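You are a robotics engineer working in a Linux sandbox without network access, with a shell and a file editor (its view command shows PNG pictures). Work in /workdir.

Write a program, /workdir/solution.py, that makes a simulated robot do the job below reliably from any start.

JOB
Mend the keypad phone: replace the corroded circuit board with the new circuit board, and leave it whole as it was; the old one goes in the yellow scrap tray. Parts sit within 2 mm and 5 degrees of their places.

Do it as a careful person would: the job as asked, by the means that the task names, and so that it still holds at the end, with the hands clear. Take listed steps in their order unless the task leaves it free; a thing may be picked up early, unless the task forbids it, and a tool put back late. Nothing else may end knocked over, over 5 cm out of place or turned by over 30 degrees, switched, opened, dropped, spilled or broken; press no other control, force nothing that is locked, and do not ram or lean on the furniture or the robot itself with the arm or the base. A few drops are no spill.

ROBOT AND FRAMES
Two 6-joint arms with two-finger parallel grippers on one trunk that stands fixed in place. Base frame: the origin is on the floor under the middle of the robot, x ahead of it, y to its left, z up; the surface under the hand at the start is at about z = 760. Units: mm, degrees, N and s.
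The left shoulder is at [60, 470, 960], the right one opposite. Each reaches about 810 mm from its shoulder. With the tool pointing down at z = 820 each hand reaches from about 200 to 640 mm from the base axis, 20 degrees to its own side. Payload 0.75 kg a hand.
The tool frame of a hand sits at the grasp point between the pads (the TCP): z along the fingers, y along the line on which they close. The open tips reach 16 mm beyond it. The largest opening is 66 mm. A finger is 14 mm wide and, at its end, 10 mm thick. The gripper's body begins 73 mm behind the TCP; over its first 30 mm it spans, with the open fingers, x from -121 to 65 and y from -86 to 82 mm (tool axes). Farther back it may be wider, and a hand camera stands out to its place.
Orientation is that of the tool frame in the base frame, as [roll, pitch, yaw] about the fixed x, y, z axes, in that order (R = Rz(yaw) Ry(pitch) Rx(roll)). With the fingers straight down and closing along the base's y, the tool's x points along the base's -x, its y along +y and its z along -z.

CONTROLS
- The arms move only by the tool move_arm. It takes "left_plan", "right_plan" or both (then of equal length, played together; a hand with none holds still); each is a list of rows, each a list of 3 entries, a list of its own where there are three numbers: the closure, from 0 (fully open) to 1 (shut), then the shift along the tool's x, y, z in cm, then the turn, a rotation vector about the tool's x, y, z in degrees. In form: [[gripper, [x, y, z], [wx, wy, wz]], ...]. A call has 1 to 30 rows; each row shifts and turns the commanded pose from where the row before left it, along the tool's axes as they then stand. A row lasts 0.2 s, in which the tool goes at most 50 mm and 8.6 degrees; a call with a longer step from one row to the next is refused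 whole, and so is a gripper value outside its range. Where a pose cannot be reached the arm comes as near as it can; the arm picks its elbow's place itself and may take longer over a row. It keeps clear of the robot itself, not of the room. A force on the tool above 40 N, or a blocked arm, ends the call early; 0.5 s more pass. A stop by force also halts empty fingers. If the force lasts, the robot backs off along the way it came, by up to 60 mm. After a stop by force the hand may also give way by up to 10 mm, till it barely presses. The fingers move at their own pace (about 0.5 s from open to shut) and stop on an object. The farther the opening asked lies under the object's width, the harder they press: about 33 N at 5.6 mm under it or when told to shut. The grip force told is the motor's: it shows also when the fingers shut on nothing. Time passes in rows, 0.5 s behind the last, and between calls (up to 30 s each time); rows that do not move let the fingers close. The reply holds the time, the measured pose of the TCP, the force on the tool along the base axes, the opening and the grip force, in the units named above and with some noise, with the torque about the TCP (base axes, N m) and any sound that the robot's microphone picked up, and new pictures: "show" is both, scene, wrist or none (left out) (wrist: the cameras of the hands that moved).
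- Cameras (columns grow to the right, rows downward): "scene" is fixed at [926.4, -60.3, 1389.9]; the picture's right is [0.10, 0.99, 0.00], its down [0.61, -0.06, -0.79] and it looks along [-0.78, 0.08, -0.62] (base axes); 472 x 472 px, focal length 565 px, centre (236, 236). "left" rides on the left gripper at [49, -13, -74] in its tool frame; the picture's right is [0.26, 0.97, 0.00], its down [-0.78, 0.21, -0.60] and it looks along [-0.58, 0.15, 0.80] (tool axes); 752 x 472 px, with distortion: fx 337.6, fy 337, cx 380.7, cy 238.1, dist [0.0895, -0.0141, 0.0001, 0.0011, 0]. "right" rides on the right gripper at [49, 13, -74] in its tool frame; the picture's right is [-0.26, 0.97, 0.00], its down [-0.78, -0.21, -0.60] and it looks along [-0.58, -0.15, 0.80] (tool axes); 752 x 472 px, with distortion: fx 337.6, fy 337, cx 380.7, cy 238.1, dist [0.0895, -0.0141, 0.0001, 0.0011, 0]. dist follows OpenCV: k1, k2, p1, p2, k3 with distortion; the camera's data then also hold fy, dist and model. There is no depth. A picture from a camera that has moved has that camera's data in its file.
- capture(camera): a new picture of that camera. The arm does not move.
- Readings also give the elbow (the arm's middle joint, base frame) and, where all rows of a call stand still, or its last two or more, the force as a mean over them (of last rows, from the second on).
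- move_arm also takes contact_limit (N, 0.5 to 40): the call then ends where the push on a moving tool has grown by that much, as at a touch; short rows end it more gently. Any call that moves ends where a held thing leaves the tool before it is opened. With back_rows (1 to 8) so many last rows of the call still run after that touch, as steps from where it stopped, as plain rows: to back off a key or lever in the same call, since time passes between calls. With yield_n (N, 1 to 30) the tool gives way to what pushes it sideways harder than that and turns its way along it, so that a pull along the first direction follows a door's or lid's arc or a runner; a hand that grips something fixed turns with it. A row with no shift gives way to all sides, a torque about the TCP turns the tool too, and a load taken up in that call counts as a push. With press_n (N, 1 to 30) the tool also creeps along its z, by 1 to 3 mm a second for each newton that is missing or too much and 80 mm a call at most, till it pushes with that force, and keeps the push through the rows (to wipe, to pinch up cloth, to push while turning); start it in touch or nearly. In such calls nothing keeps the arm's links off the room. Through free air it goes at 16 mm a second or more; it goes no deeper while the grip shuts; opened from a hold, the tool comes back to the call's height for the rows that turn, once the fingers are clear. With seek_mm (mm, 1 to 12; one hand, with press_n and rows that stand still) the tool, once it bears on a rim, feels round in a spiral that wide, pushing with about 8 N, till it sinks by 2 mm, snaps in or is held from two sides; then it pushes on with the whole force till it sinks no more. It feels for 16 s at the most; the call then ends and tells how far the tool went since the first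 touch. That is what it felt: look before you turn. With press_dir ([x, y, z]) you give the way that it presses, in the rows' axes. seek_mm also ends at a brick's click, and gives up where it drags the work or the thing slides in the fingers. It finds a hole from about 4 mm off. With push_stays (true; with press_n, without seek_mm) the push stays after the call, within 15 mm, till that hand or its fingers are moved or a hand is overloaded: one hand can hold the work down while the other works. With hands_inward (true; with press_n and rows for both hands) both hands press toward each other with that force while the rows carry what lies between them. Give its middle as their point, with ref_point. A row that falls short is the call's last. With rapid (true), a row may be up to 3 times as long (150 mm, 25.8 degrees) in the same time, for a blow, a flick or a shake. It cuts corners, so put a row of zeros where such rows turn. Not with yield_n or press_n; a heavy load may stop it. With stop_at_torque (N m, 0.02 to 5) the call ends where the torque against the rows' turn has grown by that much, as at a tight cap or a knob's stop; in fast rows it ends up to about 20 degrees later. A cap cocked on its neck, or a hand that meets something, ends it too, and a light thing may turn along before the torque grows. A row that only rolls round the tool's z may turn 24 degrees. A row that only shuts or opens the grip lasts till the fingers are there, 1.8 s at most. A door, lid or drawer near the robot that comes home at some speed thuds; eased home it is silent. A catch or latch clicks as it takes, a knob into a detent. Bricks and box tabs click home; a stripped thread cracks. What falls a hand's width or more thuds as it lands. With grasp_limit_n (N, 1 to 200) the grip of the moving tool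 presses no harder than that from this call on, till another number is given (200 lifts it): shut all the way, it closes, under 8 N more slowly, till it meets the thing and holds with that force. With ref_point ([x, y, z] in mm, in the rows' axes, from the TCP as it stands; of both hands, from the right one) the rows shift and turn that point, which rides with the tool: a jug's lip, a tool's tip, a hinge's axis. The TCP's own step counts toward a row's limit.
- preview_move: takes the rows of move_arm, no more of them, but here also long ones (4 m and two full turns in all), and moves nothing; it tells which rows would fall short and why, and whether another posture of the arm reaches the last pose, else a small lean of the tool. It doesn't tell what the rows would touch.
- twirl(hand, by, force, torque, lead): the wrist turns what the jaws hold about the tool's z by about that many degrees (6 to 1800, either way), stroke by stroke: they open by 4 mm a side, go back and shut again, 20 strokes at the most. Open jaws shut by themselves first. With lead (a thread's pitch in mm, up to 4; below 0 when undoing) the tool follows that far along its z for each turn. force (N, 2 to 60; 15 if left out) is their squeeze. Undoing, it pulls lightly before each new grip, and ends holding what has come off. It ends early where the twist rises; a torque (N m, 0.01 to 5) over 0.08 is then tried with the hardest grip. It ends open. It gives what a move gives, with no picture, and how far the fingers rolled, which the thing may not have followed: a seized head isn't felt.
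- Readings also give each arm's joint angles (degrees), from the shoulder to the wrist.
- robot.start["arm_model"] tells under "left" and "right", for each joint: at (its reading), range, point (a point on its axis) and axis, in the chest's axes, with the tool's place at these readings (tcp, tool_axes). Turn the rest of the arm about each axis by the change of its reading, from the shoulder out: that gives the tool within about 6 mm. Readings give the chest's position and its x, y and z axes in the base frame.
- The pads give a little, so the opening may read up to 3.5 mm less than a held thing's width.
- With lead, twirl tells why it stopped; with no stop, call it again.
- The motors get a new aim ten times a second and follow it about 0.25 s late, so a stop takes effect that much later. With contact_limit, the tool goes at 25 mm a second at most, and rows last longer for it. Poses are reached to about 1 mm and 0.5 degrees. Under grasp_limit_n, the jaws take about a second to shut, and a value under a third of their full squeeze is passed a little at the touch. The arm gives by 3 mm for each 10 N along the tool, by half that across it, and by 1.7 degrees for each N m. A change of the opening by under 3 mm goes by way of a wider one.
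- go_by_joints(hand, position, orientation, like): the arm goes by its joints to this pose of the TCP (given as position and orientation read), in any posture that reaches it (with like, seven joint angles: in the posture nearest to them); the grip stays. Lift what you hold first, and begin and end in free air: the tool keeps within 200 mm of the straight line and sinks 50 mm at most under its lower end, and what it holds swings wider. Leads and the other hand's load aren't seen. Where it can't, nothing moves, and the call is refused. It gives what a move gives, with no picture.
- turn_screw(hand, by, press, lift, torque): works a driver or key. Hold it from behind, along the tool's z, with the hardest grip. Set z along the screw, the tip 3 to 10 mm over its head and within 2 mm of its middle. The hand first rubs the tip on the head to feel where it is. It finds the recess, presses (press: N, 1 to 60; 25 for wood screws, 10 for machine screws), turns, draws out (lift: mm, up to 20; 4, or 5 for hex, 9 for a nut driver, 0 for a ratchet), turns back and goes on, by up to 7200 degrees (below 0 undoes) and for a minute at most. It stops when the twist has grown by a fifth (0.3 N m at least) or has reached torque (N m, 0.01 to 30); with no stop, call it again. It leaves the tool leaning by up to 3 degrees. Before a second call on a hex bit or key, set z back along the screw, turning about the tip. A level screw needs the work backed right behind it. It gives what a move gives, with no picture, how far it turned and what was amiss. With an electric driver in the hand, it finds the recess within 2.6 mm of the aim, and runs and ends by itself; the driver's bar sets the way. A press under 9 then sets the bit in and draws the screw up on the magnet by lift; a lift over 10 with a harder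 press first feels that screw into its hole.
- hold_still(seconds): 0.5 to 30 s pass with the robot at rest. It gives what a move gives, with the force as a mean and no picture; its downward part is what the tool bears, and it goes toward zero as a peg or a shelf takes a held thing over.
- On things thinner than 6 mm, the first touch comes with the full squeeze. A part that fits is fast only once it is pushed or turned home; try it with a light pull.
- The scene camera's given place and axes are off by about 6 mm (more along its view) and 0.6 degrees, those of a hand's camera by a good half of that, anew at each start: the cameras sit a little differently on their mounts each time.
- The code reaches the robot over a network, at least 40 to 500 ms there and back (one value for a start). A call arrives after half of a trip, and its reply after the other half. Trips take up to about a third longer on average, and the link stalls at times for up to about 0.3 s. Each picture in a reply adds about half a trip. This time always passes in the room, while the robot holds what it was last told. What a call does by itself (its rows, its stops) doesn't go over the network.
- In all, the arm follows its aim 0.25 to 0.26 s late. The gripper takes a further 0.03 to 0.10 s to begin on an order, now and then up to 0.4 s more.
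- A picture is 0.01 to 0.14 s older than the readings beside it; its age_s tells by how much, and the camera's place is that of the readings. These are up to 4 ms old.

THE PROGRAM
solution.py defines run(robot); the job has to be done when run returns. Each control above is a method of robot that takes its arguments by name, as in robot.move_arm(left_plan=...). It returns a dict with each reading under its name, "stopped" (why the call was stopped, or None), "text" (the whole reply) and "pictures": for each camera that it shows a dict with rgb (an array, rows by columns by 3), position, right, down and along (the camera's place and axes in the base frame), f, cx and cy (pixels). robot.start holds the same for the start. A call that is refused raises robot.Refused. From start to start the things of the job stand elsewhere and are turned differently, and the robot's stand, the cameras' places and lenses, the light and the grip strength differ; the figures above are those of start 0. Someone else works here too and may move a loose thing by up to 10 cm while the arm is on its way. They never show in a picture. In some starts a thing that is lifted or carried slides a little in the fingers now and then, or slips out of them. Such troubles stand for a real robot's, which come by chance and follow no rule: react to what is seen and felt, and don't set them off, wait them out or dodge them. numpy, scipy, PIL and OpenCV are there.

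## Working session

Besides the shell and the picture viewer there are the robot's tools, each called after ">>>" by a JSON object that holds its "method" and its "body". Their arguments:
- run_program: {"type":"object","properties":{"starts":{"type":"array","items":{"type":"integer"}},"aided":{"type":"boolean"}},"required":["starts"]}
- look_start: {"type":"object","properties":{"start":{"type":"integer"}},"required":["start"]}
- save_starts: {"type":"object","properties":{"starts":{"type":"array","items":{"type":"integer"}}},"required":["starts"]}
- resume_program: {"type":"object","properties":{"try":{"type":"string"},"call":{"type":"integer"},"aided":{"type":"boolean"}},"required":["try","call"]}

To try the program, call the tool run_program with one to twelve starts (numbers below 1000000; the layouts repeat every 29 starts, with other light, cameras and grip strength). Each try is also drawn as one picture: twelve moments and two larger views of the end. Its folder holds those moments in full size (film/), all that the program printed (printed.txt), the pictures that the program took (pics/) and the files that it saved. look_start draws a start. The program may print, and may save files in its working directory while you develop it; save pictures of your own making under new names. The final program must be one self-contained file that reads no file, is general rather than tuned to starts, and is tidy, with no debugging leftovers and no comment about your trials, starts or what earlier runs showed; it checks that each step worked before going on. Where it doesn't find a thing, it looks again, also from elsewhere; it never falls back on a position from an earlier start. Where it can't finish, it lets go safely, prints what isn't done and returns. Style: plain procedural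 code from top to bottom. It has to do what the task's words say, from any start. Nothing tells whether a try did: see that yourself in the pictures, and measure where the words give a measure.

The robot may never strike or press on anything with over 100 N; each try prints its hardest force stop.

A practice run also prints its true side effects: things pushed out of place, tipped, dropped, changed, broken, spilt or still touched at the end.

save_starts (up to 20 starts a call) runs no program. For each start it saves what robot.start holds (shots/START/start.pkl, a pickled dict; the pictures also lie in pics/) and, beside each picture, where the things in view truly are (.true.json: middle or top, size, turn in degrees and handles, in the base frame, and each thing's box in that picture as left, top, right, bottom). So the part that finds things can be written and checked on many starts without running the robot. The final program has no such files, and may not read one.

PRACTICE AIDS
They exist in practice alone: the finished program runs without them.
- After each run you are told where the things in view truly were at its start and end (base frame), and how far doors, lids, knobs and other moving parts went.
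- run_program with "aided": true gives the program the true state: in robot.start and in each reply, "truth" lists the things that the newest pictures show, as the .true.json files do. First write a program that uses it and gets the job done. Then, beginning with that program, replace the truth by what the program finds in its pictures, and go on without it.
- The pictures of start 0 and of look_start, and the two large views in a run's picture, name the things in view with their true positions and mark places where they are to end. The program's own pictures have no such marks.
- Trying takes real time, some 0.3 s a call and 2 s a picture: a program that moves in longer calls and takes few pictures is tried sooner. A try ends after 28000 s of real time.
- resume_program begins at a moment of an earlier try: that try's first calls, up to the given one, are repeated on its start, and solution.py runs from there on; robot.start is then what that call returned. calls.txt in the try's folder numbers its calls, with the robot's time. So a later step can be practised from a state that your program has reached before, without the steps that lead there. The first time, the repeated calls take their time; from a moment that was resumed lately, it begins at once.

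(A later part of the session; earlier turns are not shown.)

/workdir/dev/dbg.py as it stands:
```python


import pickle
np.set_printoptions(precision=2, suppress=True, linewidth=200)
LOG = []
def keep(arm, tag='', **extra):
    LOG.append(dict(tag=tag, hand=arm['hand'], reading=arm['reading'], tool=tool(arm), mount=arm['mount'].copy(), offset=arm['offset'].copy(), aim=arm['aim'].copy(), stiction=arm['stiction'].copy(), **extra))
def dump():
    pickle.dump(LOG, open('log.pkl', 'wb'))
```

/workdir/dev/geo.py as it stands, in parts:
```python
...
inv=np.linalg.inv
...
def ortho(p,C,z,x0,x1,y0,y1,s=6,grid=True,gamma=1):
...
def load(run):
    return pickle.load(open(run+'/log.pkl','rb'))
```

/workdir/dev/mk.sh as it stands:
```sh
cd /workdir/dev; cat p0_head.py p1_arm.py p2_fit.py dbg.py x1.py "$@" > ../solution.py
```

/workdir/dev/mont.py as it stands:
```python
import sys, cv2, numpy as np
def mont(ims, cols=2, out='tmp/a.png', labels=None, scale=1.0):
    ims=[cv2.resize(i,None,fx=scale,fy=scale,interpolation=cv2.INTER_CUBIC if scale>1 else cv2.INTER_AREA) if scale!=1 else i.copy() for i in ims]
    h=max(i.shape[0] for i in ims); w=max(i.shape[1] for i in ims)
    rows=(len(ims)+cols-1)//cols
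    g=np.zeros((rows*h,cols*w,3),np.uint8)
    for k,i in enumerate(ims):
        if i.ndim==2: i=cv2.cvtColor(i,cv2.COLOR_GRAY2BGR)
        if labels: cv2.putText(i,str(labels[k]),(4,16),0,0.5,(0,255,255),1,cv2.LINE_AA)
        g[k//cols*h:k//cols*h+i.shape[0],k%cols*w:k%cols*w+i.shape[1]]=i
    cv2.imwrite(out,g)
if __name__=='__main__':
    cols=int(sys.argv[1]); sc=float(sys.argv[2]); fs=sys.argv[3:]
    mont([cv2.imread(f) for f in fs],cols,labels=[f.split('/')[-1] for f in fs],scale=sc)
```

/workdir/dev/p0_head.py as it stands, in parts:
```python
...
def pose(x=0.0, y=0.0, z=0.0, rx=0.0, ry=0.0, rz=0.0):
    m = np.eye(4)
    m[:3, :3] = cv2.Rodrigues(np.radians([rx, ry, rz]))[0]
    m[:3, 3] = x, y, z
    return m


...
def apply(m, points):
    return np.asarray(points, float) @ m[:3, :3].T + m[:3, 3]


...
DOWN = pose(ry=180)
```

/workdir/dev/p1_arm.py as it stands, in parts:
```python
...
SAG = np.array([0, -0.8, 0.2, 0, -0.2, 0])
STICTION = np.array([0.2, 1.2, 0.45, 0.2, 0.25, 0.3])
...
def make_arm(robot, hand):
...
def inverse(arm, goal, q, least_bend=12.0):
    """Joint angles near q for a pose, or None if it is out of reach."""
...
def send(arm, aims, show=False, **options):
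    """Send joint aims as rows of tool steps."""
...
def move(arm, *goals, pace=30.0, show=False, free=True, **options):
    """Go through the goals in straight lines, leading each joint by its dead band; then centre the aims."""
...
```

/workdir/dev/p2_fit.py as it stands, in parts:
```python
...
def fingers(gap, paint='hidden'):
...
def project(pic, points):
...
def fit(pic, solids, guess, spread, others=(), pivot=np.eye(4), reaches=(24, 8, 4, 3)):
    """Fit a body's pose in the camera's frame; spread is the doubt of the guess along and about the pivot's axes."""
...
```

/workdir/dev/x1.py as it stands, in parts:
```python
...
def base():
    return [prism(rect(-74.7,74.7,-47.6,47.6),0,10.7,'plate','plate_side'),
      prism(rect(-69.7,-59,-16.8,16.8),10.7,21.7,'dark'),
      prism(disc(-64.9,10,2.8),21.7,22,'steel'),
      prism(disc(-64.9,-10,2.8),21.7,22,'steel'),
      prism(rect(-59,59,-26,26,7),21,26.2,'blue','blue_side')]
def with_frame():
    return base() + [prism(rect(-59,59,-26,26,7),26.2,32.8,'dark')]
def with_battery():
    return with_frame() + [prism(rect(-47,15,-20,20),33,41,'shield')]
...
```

View /workdir/tmp/a.png

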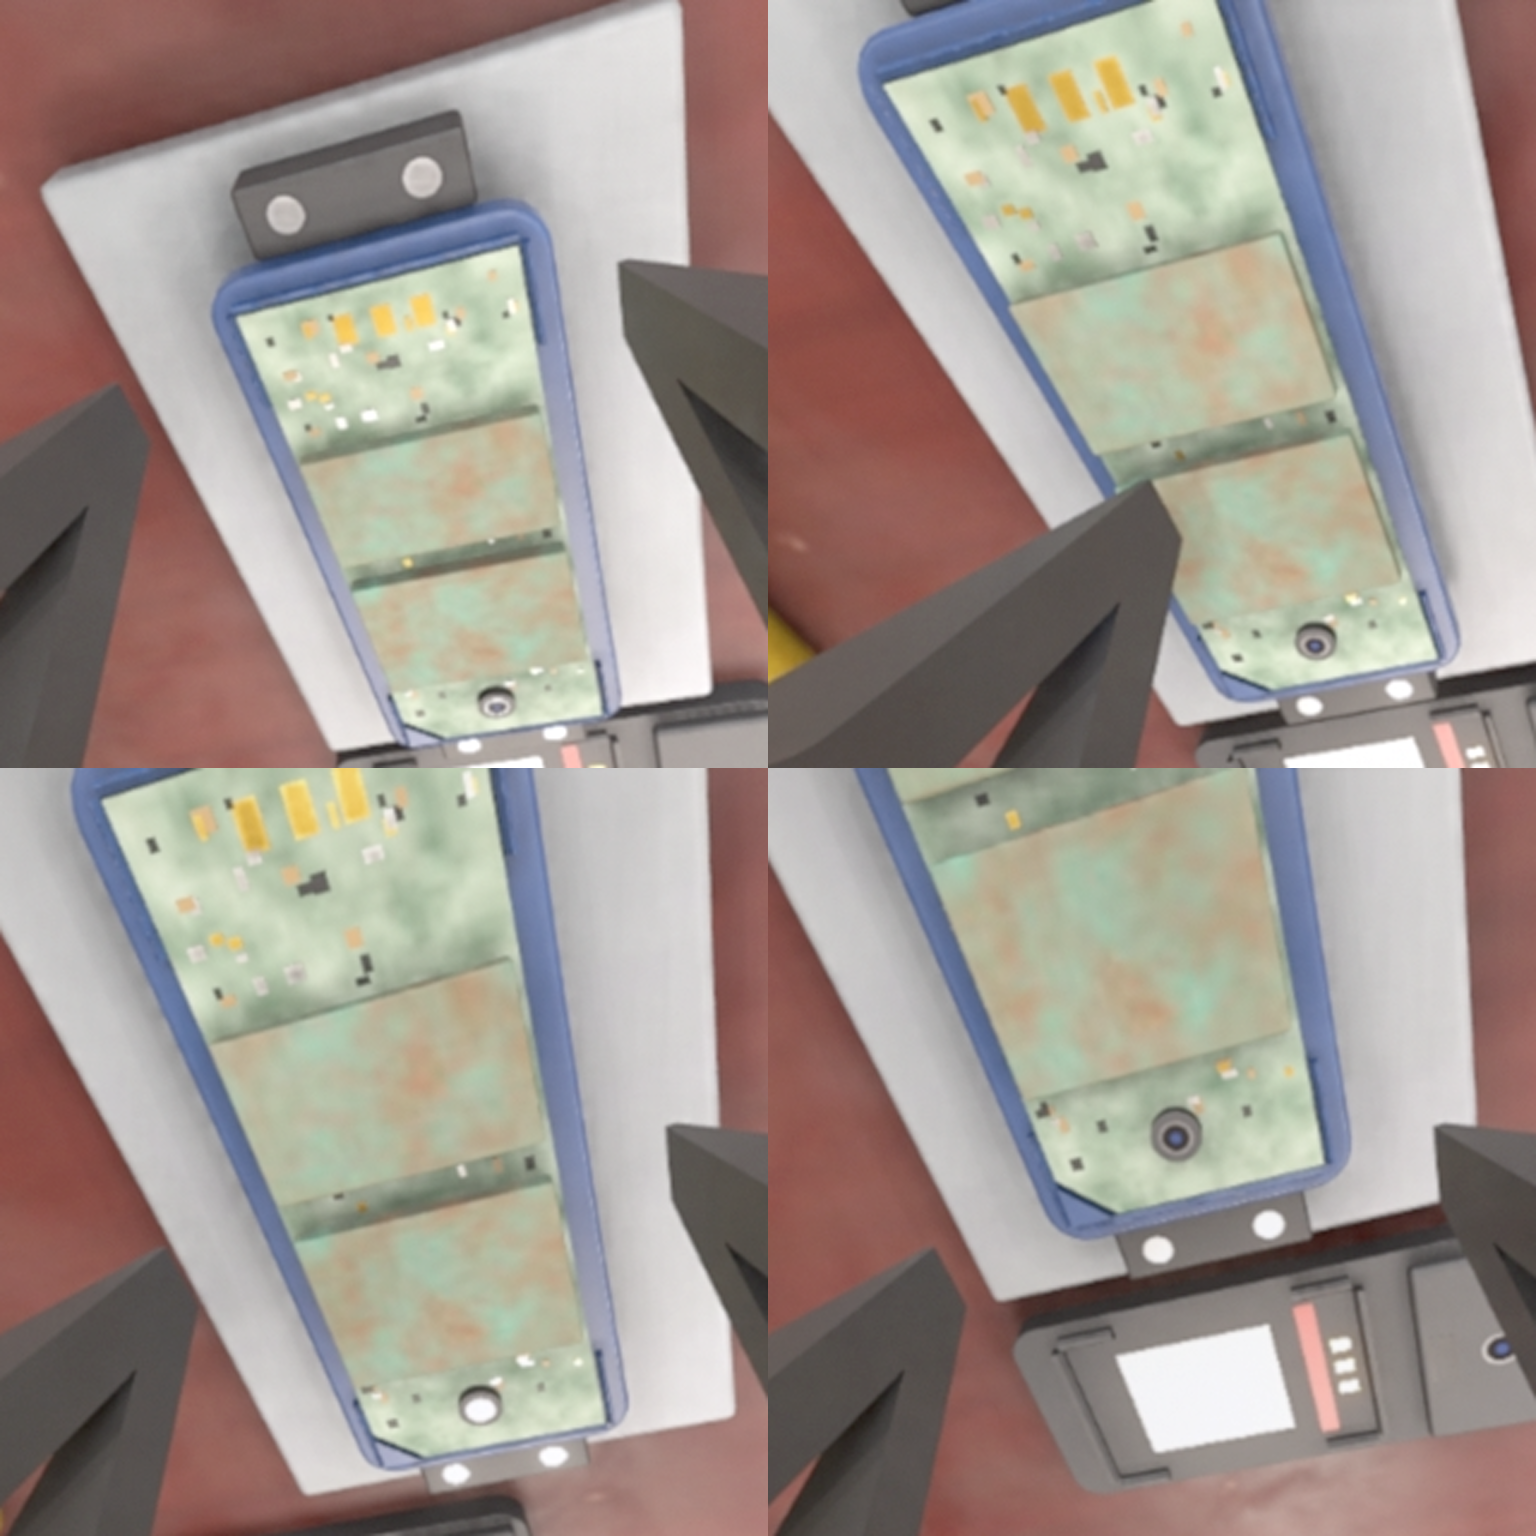

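View /workdir/runs/013_start0/film.png

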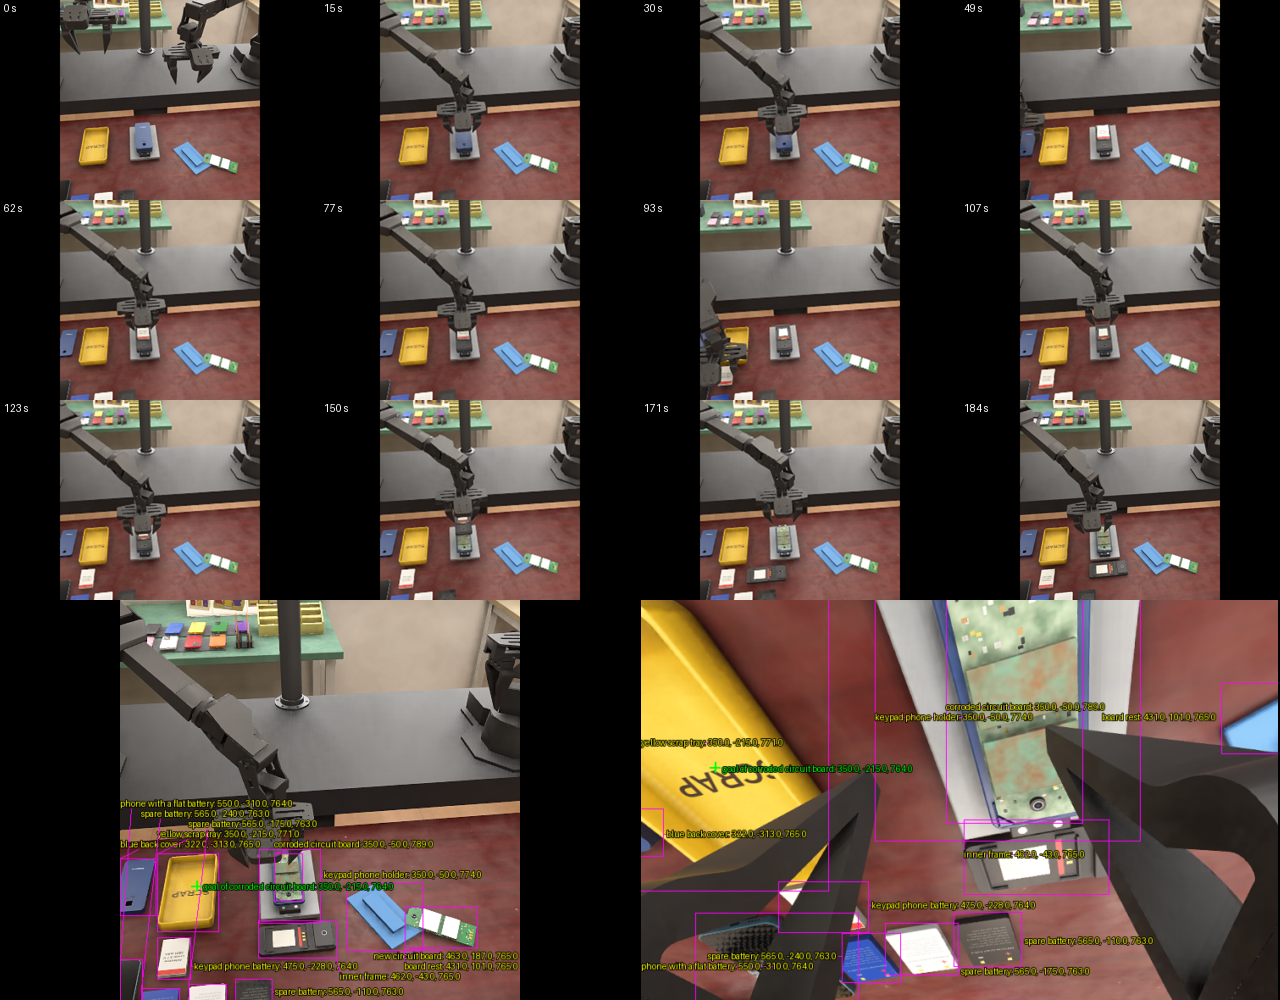

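```bash
cd /workdir; cat > tmp/q.py <<'EOF'
import sys; sys.path.insert(0,'dev')
from geo import *
L=load('runs/013_start0')
for l in L[-12:]:
    r=l['reading']
    print(l['tag'],r['time'],l['tool'][:3,3].round(),[(t['name'][:8],t['centre'],t['yaw'],t['tilt']) for t in r.get('truth',[]) if 'frame' in t['name']])
ims=[];lab=[]
for k,l in enumerate(L):
    if l['tag'] in('grip','high','up') and l['reading']['pictures']:
        p=l['reading']['pictures']['right']
        ims.append((255*(p['rgb'][:,:,::-1]/255.)**.8).astype(np.uint8)); lab.append('%d %s'%(k,l['tag']))
mont(ims,4,scale=.55,labels=lab)
EOF
python3 tmp/q.py
```

```text
high 149.6 [349. -50. 876.] [('inner fr', [348.0, -49.0, 864.0], -90.0, 0)]
low 155.5 [ 475. -107.  792.] [('inner fr', [475.0, -109.0, 780.0], 0.0, 1)]
down 159.1 [ 472. -109.  778.] [('inner fr', [473.0, -110.0, 766.0], 0.0, 0)]
open 161.1 [ 472. -109.  778.] [('inner fr', [473.0, -110.0, 765.0], 0.0, 0)]
up 163.6 [ 474. -113.  811.] [('inner fr', [473.0, -110.0, 765.0], 0.0, 0)]
up 166.2 [ 454. -110.  882.] [('inner fr', [473.0, -110.0, 765.0], 0.0, 0)]
look 170.9 [352. -49. 876.] [('inner fr', [473.0, -110.0, 765.0], 0.0, 0)]
look 173.3 [350. -49. 821.] [('inner fr', [473.0, -110.0, 765.0], 0.0, 0)]
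look 175.8 [399. -49. 830.] [('inner fr', [462.0, -43.0, 765.0], 0.0, 0)]
look 178.6 [302. -52. 821.] [('inner fr', [462.0, -43.0, 765.0], 0.0, 0)]
look 181.1 [351. -20. 827.] [('inner fr', [462.0, -43.0, 765.0], 0.0, 0)]
look 183.6 [348. -80. 829.] [('inner fr', [462.0, -43.0, 765.0], 0.0, 0)]
```

View /workdir/tmp/a.png

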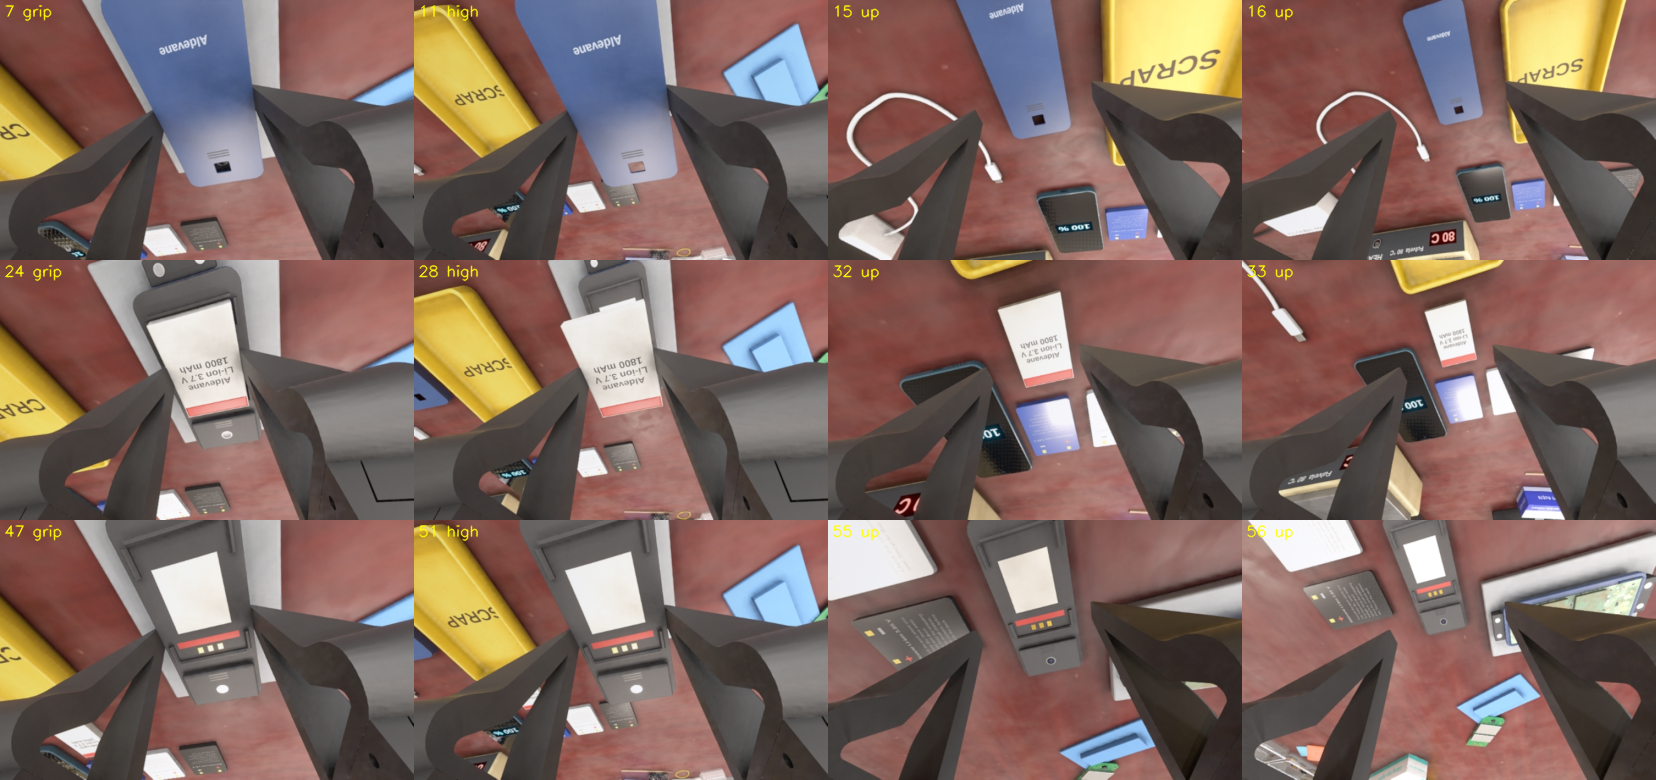

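```bash
cd /workdir; cat > tmp/q.py <<'EOF'
import sys; sys.path.insert(0,'dev')
from geo import *
L=load('runs/013_start0')
J=[0,1,3,4,5,6]
for l in L[11:19]+L[28:34]+L[51:57]:
    r=l['reading']; q=np.array(r['right_joint angles'])[J]
    print('%-7s'%l['tag'], 'q',q, 'aim-q',(l['aim']-q).round(2),'st',l['stiction'].round(2), r['right_wrist_torque'], [(t['centre'],t['tilt']) for t in r['truth'] if 'cover' in t['name']])
EOF
python3 tmp/q.py
cat > dev/e6.py <<'EOF'

def run(robot):
    arms = {h: make_arm(robot, h) for h in ('left', 'right')}
    rec = []
    for hand in ('right', 'left'):
        arm = arms[hand]; s = arm['side']
        for x, y, z in [(350, 50, 900), (330, 310, 900), (300, 200, 900), (450, 50, 900), (500, 250, 900), (350, 0, 1000), (350, 50, 900), (280, 330, 1050)]:
            goal = pose(x, s * y, z) @ DOWN
            q = inverse(arm, goal, arm['q'])
            move(arm, goal, free=False)
            a0 = q + SAG
            amp = np.array([0.8, 2.6, -1.6, 0.8, -1.0, 0.9])
            res = []
            for k in (1, -1, 1, -1, 1, -1):
                r = send(arm, [a0 + k * amp] * 4 + [a0 + k * (amp - np.sign(amp) * STICTION)])
                res.append((a0 + k * amp - arm['q'], r['time']))
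            lag = np.array([x[0] for x in res])
            up, dn = lag[0::2].mean(0), lag[1::2].mean(0)
            print(hand, (x, y, z), 'reach %d' % np.hypot(x - 60, 470 - y), 'sag', ((up + dn) / 2).round(2), 'st', ((up - dn) / 2 * np.sign(amp)).round(2), np.diff([x[1] for x in res]).round(1))
EOF
sh dev/mk.sh e6.py
```

```text
high    q [55.4 35.3 71.7  0.1 73.  53.2] aim-q [ 0.   -0.53 -0.21 -0.   -0.14  0.01] st [0.17 1.21 0.38 0.15 0.31 0.35] [-0.01, 0.02, 0.01] [([348.0, -51.0, 868.0], 0)]
low     q [ 30.6  15.2 129.    0.6  35.7  28.1] aim-q [-0.   -3.19 -0.1   0.07 -0.17  0.09] st [0.18 1.2  0.32 0.1  0.3  0.3 ] [0.05, -0.11, 0.0] [([328.0, -311.0, 777.0], 0)]
down    q [ 30.6  17.5 128.9   0.7  35.1  28. ] aim-q [ 0.  -0.8  0.2  0.  -0.2  0. ] st [0.18 1.2  0.32 0.1  0.3  0.3 ] [0.13, -0.34, -0.01] [([323.0, -313.0, 765.0], 0)]
open    q [ 30.9  17.5 128.2   0.2  37.4  28.9] aim-q [-0.3 -0.8  0.9  0.5 -2.5 -0.9] st [0.18 1.2  0.32 0.1  0.3  0.3 ] [0.05, -0.11, 0.03] [([322.0, -313.0, 765.0], 0)]
up      q [ 30.8  10.8 125.7   0.   44.4  28.4] aim-q [-0.04 -0.8   0.41  0.02 -0.24 -0.  ] st [0.18 1.2  0.27 0.08 0.28 0.31] [-0.04, 0.07, 0.04] [([322.0, -313.0, 765.0], 0)]
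up      q [ 33.1  -0.6 127.6  -0.2  52.8  31.4] aim-q [-0.13 -0.69  0.1   0.1  -0.19 -0.13] st [0.08 1.2  0.23 0.06 0.28 0.22] [-0.03, 0.08, -0.02] [([322.0, -313.0, 765.0], 0)]
first   q [57.6 33.5 78.5 -0.1 68.6 55.6] aim-q [ 0.07 -0.78 -0.19  0.05 -0.01  0.01] st [0.12 1.21 0.33 0.1  0.33 0.23] [0.09, -0.02, 0.01] [([322.0, -313.0, 765.0], 0)]
servo   q [56.9 38.1 78.6  0.2 63.1 54.4] aim-q [-0.1  -1.14  0.31  0.01 -0.35  0.14] st [0.21 1.13 0.37 0.1  0.42 0.13] [0.08, -0.01, 0.04] [([322.0, -313.0, 765.0], 0)]
high    q [56.8 33.6 75.   0.  71.3 54.6] aim-q [-0.   -0.89  0.16  0.1  -0.37 -0.01] st [0.21 1.19 0.36 0.06 0.41 0.15] [-0.05, 0.05, -0.01] [([322.0, -313.0, 765.0], 0)]
low     q [30.  37.7 87.   0.8 55.  27.7] aim-q [ 0.01 -0.73  0.03 -0.07 -0.2   0.1 ] st [0.2  1.21 0.34 0.06 0.41 0.11] [-0.01, -0.05, -0.04] [([322.0, -313.0, 765.0], 0)]
down    q [30.  39.1 87.   0.7 52.9 27.6] aim-q [ 0.  -0.8  0.2  0.  -0.2  0. ] st [0.2  1.21 0.34 0.06 0.41 0.11] [-0.08, 0.09, 0.04] [([322.0, -313.0, 765.0], 0)]
open    q [30.  39.1 87.   0.7 52.9 27.7] aim-q [ 0.  -0.8  0.2  0.  -0.2 -0.1] st [0.2  1.21 0.34 0.06 0.41 0.11] [0.04, -0.03, -0.03] [([322.0, -313.0, 765.0], 0)]
up      q [30.  35.1 86.   0.2 59.1 27.8] aim-q [ 0.01 -0.81  0.15 -0.02 -0.22  0.05] st [0.2  1.21 0.35 0.07 0.4  0.12] [-0.01, 0.06, -0.02] [([322.0, -313.0, 765.0], 0)]
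up      q [31.5 26.7 87.1  0.2 65.6 29.4] aim-q [-0.06 -0.95  0.52 -0.04 -0.24 -0.17] st [0.16 1.21 0.4  0.07 0.4  0.1 ] [-0.01, 0.05, 0.01] [([322.0, -313.0, 765.0], 0)]
high    q [55.5 35.8 71.9 -0.1 72.  53.2] aim-q [-0.1  -0.42 -0.34  0.1   0.12 -0.11] st [0.17 1.26 0.38 0.1  0.27 0.1 ] [0.1, -0.03, 0.0] [([322.0, -313.0, 765.0], 0)]
low     q [ 41.   51.4  59.6   0.4  69.  -51.3] aim-q [-0.02 -0.79 -0.25 -0.09 -0.37  0.05] st [0.19 1.26 0.26 0.06 0.36 0.09] [0.04, -0.05, -0.03] [([322.0, -313.0, 765.0], 0)]
down    q [ 41.1  52.2  61.    0.3  66.9 -51. ] aim-q [ 0.  -0.8  0.2  0.  -0.2  0. ] st [0.19 1.26 0.26 0.06 0.36 0.09] [0.14, -0.12, -0.03] [([322.0, -313.0, 765.0], 0)]
open    q [ 41.1  52.2  60.9   0.3  67.3 -51. ] aim-q [ 0.  -0.8  0.3  0.  -0.6  0. ] st [0.19 1.26 0.26 0.06 0.36 0.09] [0.08, -0.03, 0.01] [([322.0, -313.0, 765.0], 0)]
up      q [ 40.7  49.5  59.5   0.2  71.8 -51.3] aim-q [ 0.04 -0.84  0.06 -0.1  -0.11  0.1 ] st [0.18 1.29 0.28 0.15 0.43 0.09] [0.05, -0.07, -0.03] [([322.0, -313.0, 765.0], 0)]
up      q [ 42.4  40.9  61.5   0.   77.6 -49.9] aim-q [-0.05 -0.61  0.17  0.   -0.36  0.11] st [0.14 1.28 0.26 0.15 0.39 0.18] [-0.02, 0.09, 0.0] [([322.0, -313.0, 765.0], 0)]
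```

>>> {"method": "run_program", "body": {"starts": [0,5], "aided": true}}

```text
start 0: the program ran to its end; ended at 251 s after 112 calls; force stops 0; side effects: none; picture: runs/014_start0/film.png
truly, at the start (base frame, mm): new circuit board middle [463.0, 187.0, 765.0], turned 151.0 degrees; inner frame middle [350.0, -50.0, 792.0], turned -90.0 degrees; blue back cover middle [350.0, -50.0, 798.0], turned -90.0 degrees; yellow scrap tray top [350.0, -215.0, 764.0], turned -90.0 degrees; board rest middle [431.0, 101.0, 765.0], turned -63.0 degrees; keypad phone holder middle [350.0, -50.0, 774.0], turned -90.0 degrees; yellow scrap tray middle [350.0, -215.0, 771.0], turned -90.0 degrees; spare battery middle [565.0, -110.0, 763.0], turned -90.0 degrees; charging plug middle [423.0, -380.0, 763.0], turned -90.0 degrees; spare battery middle [565.0, -175.0, 763.0], turned -90.0 degrees; spare battery middle [565.0, -240.0, 763.0], turned -90.0 degrees; phone with a flat battery middle [550.0, -310.0, 764.0], turned 90.0 degrees
truly, at the end (base frame, mm): new circuit board middle [463.0, 187.0, 765.0], turned 151.0 degrees; inner frame middle [350.0, -50.0, 792.0], turned -90.0 degrees; blue back cover middle [350.0, -50.0, 798.0], turned -90.0 degrees; yellow scrap tray top [350.0, -215.0, 764.0], turned -90.0 degrees; keypad phone holder middle [350.0, -50.0, 774.0], turned -90.0 degrees; board rest middle [431.0, 101.0, 765.0], turned -63.0 degrees; charging plug middle [423.0, -380.0, 763.0], turned -90.0 degrees; charging cable middle [391.0, -463.0, 763.0]; yellow scrap tray middle [350.0, -215.0, 771.0], turned -90.0 degrees; spare battery middle [565.0, -110.0, 763.0], turned -90.0 degrees; phone with a flat battery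 middle [550.0, -310.0, 764.0], turned 90.0 degrees; bench charger middle [490.0, -610.0, 777.0], turned -90.0 degrees; spare battery middle [565.0, -175.0, 763.0], turned -90.0 degrees; spare battery middle [565.0, -240.0, 763.0], turned -90.0 degrees; warming plate key middle [610.0, -540.0, 788.0], slid to -0.0 (shut 0.0, open 2.0)
truly, parts that move: short tweezers leg turns from 0 (shut) to 3 (open) degrees: -0 at the start, -0 to -0 on the way, -0 at the end; warming plate key slides from 0 (shut) to 2 (open) mm: -0 at the start, -0 to -0 on the way, -0 at the end
right (350, 50, 900) reach 510 sag [ 0.09 -0.67 -0.06  0.11 -0.07 -0.01] st [0.1  1.25 0.33 0.17 0.38 0.13] [2.  2.1 2.  2.  2. ]
right (330, 310, 900) reach 313 sag [-0.09 -0.19  0.95 -0.4  -0.94  0.06] st [0.3  0.93 0.5  0.1  0.17 0.28] [2.8 2.  2.  2.  2.1]
right (300, 200, 900) reach 361 sag [ 0.18 -0.18  1.12 -0.11 -1.25  0.09] st [0.18 1.08 0.47 0.12 0.3  0.1 ] [3.  1.9 2.1 1.9 2.8]
right (450, 50, 900) reach 573 sag [ 0.07 -2.83  4.27 -0.03 -2.58  0.01] st [ 0.12  1.1  -0.23  0.07  0.62  0.05] [2.  1.9 2.2 2.  2. ]
right (500, 250, 900) reach 491 sag [ 0.09 -0.87  1.38 -0.38 -1.33  0.09] st [0.17 1.07 0.22 0.1  0.32 0.25] [1.9 2.  2.  2.  2. ]
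right (350, 0, 1000) reach 552 sag [  6.63   7.66 -16.91   1.37   6.74   3.62] st [0.88 2.27 1.3  0.37 0.02 0.45] [1.9 2.3 2.  2.1 2. ]
right (350, 50, 900) reach 510 sag [ 4.84  2.3  -5.96  0.67  1.38  4.23] st [0.08 1.35 0.7  0.1  0.13 0.2 ] [2.  2.  2.  2.1 2.1]
right (280, 330, 1050) reach 260 sag [ 9.42 -0.53  0.82  0.63 -1.42  9.15] st [-0.13  0.93  0.58  0.13  0.5  -0.02] [2.  2.  2.8 2.8 3. ]
left (350, 50, 900) reach 510 sag [ 0.11 -0.3   0.04  0.04 -0.1   0.15] st [0.05 1.27 0.43 0.17 0.18 0.07] [1.9 2.1 1.9 2.1 2. ]
left (330, 310, 900) reach 313 sag [ 0.14  0.04  0.87 -0.72 -0.78  0.44] st [0.15 0.85 0.42 0.15 0.25 0.2 ] [2.8 2.  2.8 1.9 2.1]
left (300, 200, 900) reach 361 sag [-0.04 -0.04  1.23 -0.13 -1.27 -0.02] st [0.13 0.83 0.15 0.2  0.3  0.02] [2.8 2.  2.  2.  2. ]
left (450, 50, 900) reach 573 sag [-0.01 -2.77  5.47 -0.16 -3.36  0.02] st [0.07 1.27 0.3  0.17 0.3  0.03] [2. 2. 2. 2. 2.]
left (500, 250, 900) reach 491 sag [-0.01 -0.65  1.69 -0.64 -1.64  0.1 ] st [0.18 1.2  0.33 0.13 0.35 0.17] [2.  2.  1.9 2.1 2.1]
left (350, 0, 1000) reach 552 sag [ 0.16 -4.66  8.08  0.14 -4.67  0.08] st [0.05 1.45 0.33 0.17 0.27 0.1 ] [2.  2.  2.  2.  2.1]
left (350, 50, 900) reach 510 sag [ -1.97 -16.08  50.88   0.72 -36.03  -1.99] st [ 0.2  -0.15 -3.67  0.15  2.38 -0.17] [2.  2.  2.1 2.  2. ]
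left (280, 330, 1050) reach 260 sag [-24.39 -63.32  83.37   1.54 -22.79 -24.1 ] st [ 0.9  -2.95 -8.68  0.35  5.02  0.93] [2.2 1.1 2.2 2.2 2. ]

start 5: the program ran to its end; ended at 216 s after 112 calls; force stops 0; side effects: none; picture: runs/014_start5/film.png
truly, at the start (base frame, mm): new circuit board middle [472.0, 174.0, 768.0], turned 139.0 degrees; inner frame middle [450.0, -50.0, 792.0], turned -90.0 degrees; blue back cover middle [450.0, -50.0, 798.0], turned -90.0 degrees; yellow scrap tray top [450.0, -215.0, 764.0], turned -90.0 degrees; board rest middle [425.0, 102.0, 765.0], turned -73.0 degrees; keypad phone holder middle [450.0, -50.0, 774.0], turned -90.0 degrees; yellow scrap tray middle [450.0, -215.0, 771.0], turned -90.0 degrees; charging plug middle [523.0, -380.0, 763.0], turned -90.0 degrees; charging cable middle [491.0, -463.0, 763.0]; phone with a flat battery middle [650.0, -310.0, 764.0], turned 90.0 degrees; spare battery middle [665.0, -240.0, 763.0], turned -90.0 degrees; spare battery middle [665.0, -175.0, 763.0], turned -90.0 degrees; spare battery middle [665.0, -110.0, 763.0], turned -90.0 degrees
truly, at the end (base frame, mm): new circuit board middle [472.0, 174.0, 768.0], turned 139.0 degrees; inner frame middle [450.0, -50.0, 792.0], turned -90.0 degrees; blue back cover middle [450.0, -50.0, 798.0], turned -90.0 degrees; yellow scrap tray top [450.0, -215.0, 764.0], turned -90.0 degrees; yellow scrap tray middle [450.0, -215.0, 771.0], turned -90.0 degrees; charging cable middle [491.0, -463.0, 763.0]; charging plug middle [523.0, -380.0, 763.0], turned -90.0 degrees; board rest middle [425.0, 102.0, 765.0], turned -73.0 degrees; keypad phone holder middle [450.0, -50.0, 774.0], turned -90.0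 degrees
right (350, 50, 900) reach 510 sag [-0.   -0.83  0.14  0.25 -0.19 -0.  ] st [0.1  1.17 0.28 0.22 0.3  0.13] [1.6 1.6 1.7 1.6 1.7]
right (330, 310, 900) reach 313 sag [-0.02 -0.04  1.08 -0.24 -1.22  0.15] st [0.17 0.93 0.43 0.13 0.27 0.13] [2.4 2.4 2.4 1.7 1.8]
right (300, 200, 900) reach 361 sag [ 0.08 -0.26  1.14  0.14 -1.21 -0.1 ] st [0.18 1.   0.38 0.07 0.18 0.25] [1.7 1.6 2.4 1.6 1.6]
right (450, 50, 900) reach 573 sag [-0.06 -2.79  5.02  0.13 -3.21 -0.04] st [ 0.07  1.2  -0.35  0.2   0.6   0.1 ] [1.7 1.6 1.6 1.7 1.6]
right (500, 250, 900) reach 491 sag [-0.23 -0.85  1.77 -0.23 -1.71 -0.24] st [0.17 1.18 0.25 0.05 0.27 0.22] [1.6 1.6 1.7 1.7 1.6]
right (350, 0, 1000) reach 552 sag [ 3.45 -3.65  6.11  1.7  -5.    1.01] st [ 0.87  1.48 -0.37  0.5   0.75  0.57] [1.7 0.8 1.6 0.8 1.7]
right (350, 50, 900) reach 510 sag [ 0.6  -1.95  0.3   0.7  -1.91 -0.05] st [0.1  1.32 0.45 0.17 0.22 0.12] [1.7 1.6 1.6 1.7 1.6]
right (280, 330, 1050) reach 260 sag [ 0.07 -1.22  1.08  1.32 -2.27 -0.44] st [0.22 0.78 0.48 0.2  0.25 0.23] [2.4 1.6 1.7 1.6 1.6]
left (350, 50, 900) reach 510 sag [ 0.   -0.6   0.19  0.13 -0.19 -0.04] st [0.1  1.15 0.28 0.18 0.35 0.1 ] [1.6 1.7 1.6 1.6 1.7]
left (330, 310, 900) reach 313 sag [ 0.06  0.13  0.76 -0.57 -0.91  0.29] st [0.08 0.8  0.37 0.2  0.28 0.17] [1.6 1.6 1.7 1.6 2.4]
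left (300, 200, 900) reach 361 sag [ 0.02 -0.1   1.03 -0.06 -0.99  0.03] st [0.17 0.87 0.3  0.17 0.28 0.2 ] [1.6 1.6 2.5 1.6 2.4]
left (450, 50, 900) reach 573 sag [-0.03 -2.75  5.11 -0.06 -3.25  0.06] st [ 0.08  0.98 -0.18  0.2   0.52  0.18] [1.7 1.6 1.7 1.7 1.6]
left (500, 250, 900) reach 491 sag [ 0.04 -0.69  1.43 -0.53 -1.28  0.16] st [0.05 1.17 0.35 0.22 0.33 0.08] [1.6 1.6 1.7 1.6 1.7]
left (350, 0, 1000) reach 552 sag [ 0.36 -3.81  5.7  -0.04 -3.26  0.3 ] st [ 0.12  0.75 -1.03  0.15  1.    0.25] [1.7 1.6 1.6 1.7 1.7]
left (350, 50, 900) reach 510 sag [ 0.34 -1.38  0.51 -0.09 -0.66  0.27] st [0.13 1.27 0.5  0.2  0.25 0.22] [1.7 1.6 1.6 1.7 1.6]
left (280, 330, 1050) reach 260 sag [ 0.66 -0.48 -0.02 -0.09 -0.38  0.59] st [0.12 0.68 0.62 0.22 0.32 0.08] [1.6 2.5 2.5 2.5 2.5]
```

```bash
cd /workdir; cat runs/014_start*/printed.txt
```

```text
right (350, 50, 900) reach 510 sag [ 0.09 -0.67 -0.06  0.11 -0.07 -0.01] st [0.1  1.25 0.33 0.17 0.38 0.13] [2.  2.1 2.  2.  2. ]
right (330, 310, 900) reach 313 sag [-0.09 -0.19  0.95 -0.4  -0.94  0.06] st [0.3  0.93 0.5  0.1  0.17 0.28] [2.8 2.  2.  2.  2.1]
right (300, 200, 900) reach 361 sag [ 0.18 -0.18  1.12 -0.11 -1.25  0.09] st [0.18 1.08 0.47 0.12 0.3  0.1 ] [3.  1.9 2.1 1.9 2.8]
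right (450, 50, 900) reach 573 sag [ 0.07 -2.83  4.27 -0.03 -2.58  0.01] st [ 0.12  1.1  -0.23  0.07  0.62  0.05] [2.  1.9 2.2 2.  2. ]
right (500, 250, 900) reach 491 sag [ 0.09 -0.87  1.38 -0.38 -1.33  0.09] st [0.17 1.07 0.22 0.1  0.32 0.25] [1.9 2.  2.  2.  2. ]
right (350, 0, 1000) reach 552 sag [  6.63   7.66 -16.91   1.37   6.74   3.62] st [0.88 2.27 1.3  0.37 0.02 0.45] [1.9 2.3 2.  2.1 2. ]
right (350, 50, 900) reach 510 sag [ 4.84  2.3  -5.96  0.67  1.38  4.23] st [0.08 1.35 0.7  0.1  0.13 0.2 ] [2.  2.  2.  2.1 2.1]
right (280, 330, 1050) reach 260 sag [ 9.42 -0.53  0.82  0.63 -1.42  9.15] st [-0.13  0.93  0.58  0.13  0.5  -0.02] [2.  2.  2.8 2.8 3. ]
left (350, 50, 900) reach 510 sag [ 0.11 -0.3   0.04  0.04 -0.1   0.15] st [0.05 1.27 0.43 0.17 0.18 0.07] [1.9 2.1 1.9 2.1 2. ]
left (330, 310, 900) reach 313 sag [ 0.14  0.04  0.87 -0.72 -0.78  0.44] st [0.15 0.85 0.42 0.15 0.25 0.2 ] [2.8 2.  2.8 1.9 2.1]
left (300, 200, 900) reach 361 sag [-0.04 -0.04  1.23 -0.13 -1.27 -0.02] st [0.13 0.83 0.15 0.2  0.3  0.02] [2.8 2.  2.  2.  2. ]
left (450, 50, 900) reach 573 sag [-0.01 -2.77  5.47 -0.16 -3.36  0.02] st [0.07 1.27 0.3  0.17 0.3  0.03] [2. 2. 2. 2. 2.]
left (500, 250, 900) reach 491 sag [-0.01 -0.65  1.69 -0.64 -1.64  0.1 ] st [0.18 1.2  0.33 0.13 0.35 0.17] [2.  2.  1.9 2.1 2.1]
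left (350, 0, 1000) reach 552 sag [ 0.16 -4.66  8.08  0.14 -4.67  0.08] st [0.05 1.45 0.33 0.17 0.27 0.1 ] [2.  2.  2.  2.  2.1]
left (350, 50, 900) reach 510 sag [ -1.97 -16.08  50.88   0.72 -36.03  -1.99] st [ 0.2  -0.15 -3.67  0.15  2.38 -0.17] [2.  2.  2.1 2.  2. ]
left (280, 330, 1050) reach 260 sag [-24.39 -63.32  83.37   1.54 -22.79 -24.1 ] st [ 0.9  -2.95 -8.68  0.35  5.02  0.93] [2.2 1.1 2.2 2.2 2. ]
right (350, 50, 900) reach 510 sag [-0.   -0.83  0.14  0.25 -0.19 -0.  ] st [0.1  1.17 0.28 0.22 0.3  0.13] [1.6 1.6 1.7 1.6 1.7]
right (330, 310, 900) reach 313 sag [-0.02 -0.04  1.08 -0.24 -1.22  0.15] st [0.17 0.93 0.43 0.13 0.27 0.13] [2.4 2.4 2.4 1.7 1.8]
right (300, 200, 900) reach 361 sag [ 0.08 -0.26  1.14  0.14 -1.21 -0.1 ] st [0.18 1.   0.38 0.07 0.18 0.25] [1.7 1.6 2.4 1.6 1.6]
right (450, 50, 900) reach 573 sag [-0.06 -2.79  5.02  0.13 -3.21 -0.04] st [ 0.07  1.2  -0.35  0.2   0.6   0.1 ] [1.7 1.6 1.6 1.7 1.6]
right (500, 250, 900) reach 491 sag [-0.23 -0.85  1.77 -0.23 -1.71 -0.24] st [0.17 1.18 0.25 0.05 0.27 0.22] [1.6 1.6 1.7 1.7 1.6]
right (350, 0, 1000) reach 552 sag [ 3.45 -3.65  6.11  1.7  -5.    1.01] st [ 0.87  1.48 -0.37  0.5   0.75  0.57] [1.7 0.8 1.6 0.8 1.7]
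right (350, 50, 900) reach 510 sag [ 0.6  -1.95  0.3   0.7  -1.91 -0.05] st [0.1  1.32 0.45 0.17 0.22 0.12] [1.7 1.6 1.6 1.7 1.6]
right (280, 330, 1050) reach 260 sag [ 0.07 -1.22  1.08  1.32 -2.27 -0.44] st [0.22 0.78 0.48 0.2  0.25 0.23] [2.4 1.6 1.7 1.6 1.6]
left (350, 50, 900) reach 510 sag [ 0.   -0.6   0.19  0.13 -0.19 -0.04] st [0.1  1.15 0.28 0.18 0.35 0.1 ] [1.6 1.7 1.6 1.6 1.7]
left (330, 310, 900) reach 313 sag [ 0.06  0.13  0.76 -0.57 -0.91  0.29] st [0.08 0.8  0.37 0.2  0.28 0.17] [1.6 1.6 1.7 1.6 2.4]
left (300, 200, 900) reach 361 sag [ 0.02 -0.1   1.03 -0.06 -0.99  0.03] st [0.17 0.87 0.3  0.17 0.28 0.2 ] [1.6 1.6 2.5 1.6 2.4]
left (450, 50, 900) reach 573 sag [-0.03 -2.75  5.11 -0.06 -3.25  0.06] st [ 0.08  0.98 -0.18  0.2   0.52  0.18] [1.7 1.6 1.7 1.7 1.6]
left (500, 250, 900) reach 491 sag [ 0.04 -0.69  1.43 -0.53 -1.28  0.16] st [0.05 1.17 0.35 0.22 0.33 0.08] [1.6 1.6 1.7 1.6 1.7]
left (350, 0, 1000) reach 552 sag [ 0.36 -3.81  5.7  -0.04 -3.26  0.3 ] st [ 0.12  0.75 -1.03  0.15  1.    0.25] [1.7 1.6 1.6 1.7 1.7]
left (350, 50, 900) reach 510 sag [ 0.34 -1.38  0.51 -0.09 -0.66  0.27] st [0.13 1.27 0.5  0.2  0.25 0.22] [1.7 1.6 1.6 1.7 1.6]
left (280, 330, 1050) reach 260 sag [ 0.66 -0.48 -0.02 -0.09 -0.38  0.59] st [0.12 0.68 0.62 0.22 0.32 0.08] [1.6 2.5 2.5 2.5 2.5]
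```

```bash
cd /workdir; cat > dev/off.py <<'EOF'
import sys, pickle
sys.path.insert(0,'/workdir/dev')
from mont import mont
from geo import ortho, load
for _f in ('p0_head','p1_arm','p2_fit'): exec(open('/workdir/dev/%s.py'%_f).read())
np.set_printoptions(precision=2, suppress=True, linewidth=200)
def draw(pic,fs,sc=2,gamma=.8):
    im=cv2.resize((255*(pic['rgb'][:,:,::-1]/255.)**gamma).astype(np.uint8),None,fx=sc,fy=sc,interpolation=cv2.INTER_CUBIC)
    for f in (fs if isinstance(fs,list) else [fs]):
        if 'dbg' not in f: continue
        uv=(project(pic,apply(f['seen'],f['dbg']['P']))+.5)*sc-.5
        for q,g in zip(uv,f['dbg']['good']): cv2.circle(im,(int(q[0]*16),int(q[1]*16)),14,(0,255,0) if g else (0,0,255),-1,cv2.LINE_AA,4)
    return im
def calib(q,free,views,iters=4,sigma=(5,5,5,3,3,3),reach=(4,3),psig=3.):
    """views: dict(pic,seen,others,fn)"""
    q=dict(q)
    for it in range(iters):
        n=len(free); H=np.eye(n)/psig**2; b=np.zeros(n); fs=[]
        for v in views:
            g=v['fn']; f=fit(v['pic'],g(q),v['seen'],sigma,v.get('others',()),reaches=reach); fs.append(f)
            if 'dbg' not in f: continue
            d=f['dbg']; M=v['seen']=f['seen']; w=d['ok']*np.clip(1-(d['e']/3)**2,0,1)**2
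            uv=project(v['pic'],apply(M,d['P'])); e=((d['uv']-uv)*d['nrm']).sum(1)
            Jp=np.array([((project(v['pic'],apply(M@pose(*x),d['P']))-uv)*d['nrm']).sum(1)*100 for x in .01*np.eye(6)]).T; Jq=[]
            for k in free:
                P=np.vstack([s['edges'] for s in g({**q,k:q[k]+1e-5})])[d['idx'],:3]
                Jq.append(((project(v['pic'],apply(M,P))-uv)*d['nrm']).sum(1)*1e5)
            Jq=np.array(Jq).T; Jq[np.abs(Jq)>100]=0
            Hp=inv((Jp.T*w)@Jp+np.diag(np.array(sigma,float)**-2)); X=(Jq.T*w)@Jp
            H+=(Jq.T*w)@Jq-X@Hp@X.T; b+=(Jq.T*w)@e-X@Hp@((Jp.T*w)@e)
        d=np.linalg.solve(H,b); sd=np.sqrt(np.diag(inv(H)))
        for k,x in zip(free,d): q[k]+=x
    print(', '.join(f'{k}={q[k]:.2f}({s:.2f})' for k,s in zip(free,sd)))
    print('share',np.array([f['share'] for f in fs]),'rms',np.array([np.sqrt((f['dbg']['e'][f['dbg']['good']]**2).mean()) if 'dbg' in f else 0 for f in fs]))
    return q,fs
def picof(l): return l['reading']['pictures'].get(l['hand'])
def hand_of(l): return [(fingers(l['reading'][l['hand']+'_opening']), inv(l['mount']))]
EOF
cat > tmp/q.py <<'EOF'
exec(open('dev/off.py').read()); exec(open('dev/x1.py').read())
L=load('runs/013_start0'); holder=pose(350,-50,760)
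def view(k,S,z,gamma=.6,y=35):
    l=L[k]; p=picof(l)
    f=fit(p,S,inv(l['tool']@l['mount'])@holder,(5,5,5,3,3,3),hand_of(l)); print(k,l['tag'],f['share'],f['doubt'])
    return ortho(p,inv(f['seen']),z,-70,70,-y,y,s=10,gamma=gamma)
mont([view(58,base(),28,.8),view(35,with_frame(),33,.5),view(24,with_battery(),41,.9)],1)
EOF
python3 tmp/q.py
```

```text
58 look 0.7905759162303665 [0.57 0.15 0.37 0.37 0.4  0.15]
35 look 0.9247311827956989 [0.48 0.1  0.25 0.22 0.46 0.16]
24 grip 0.9191489361702128 [0.13 0.1  0.16 0.17 0.19 0.1 ]
```

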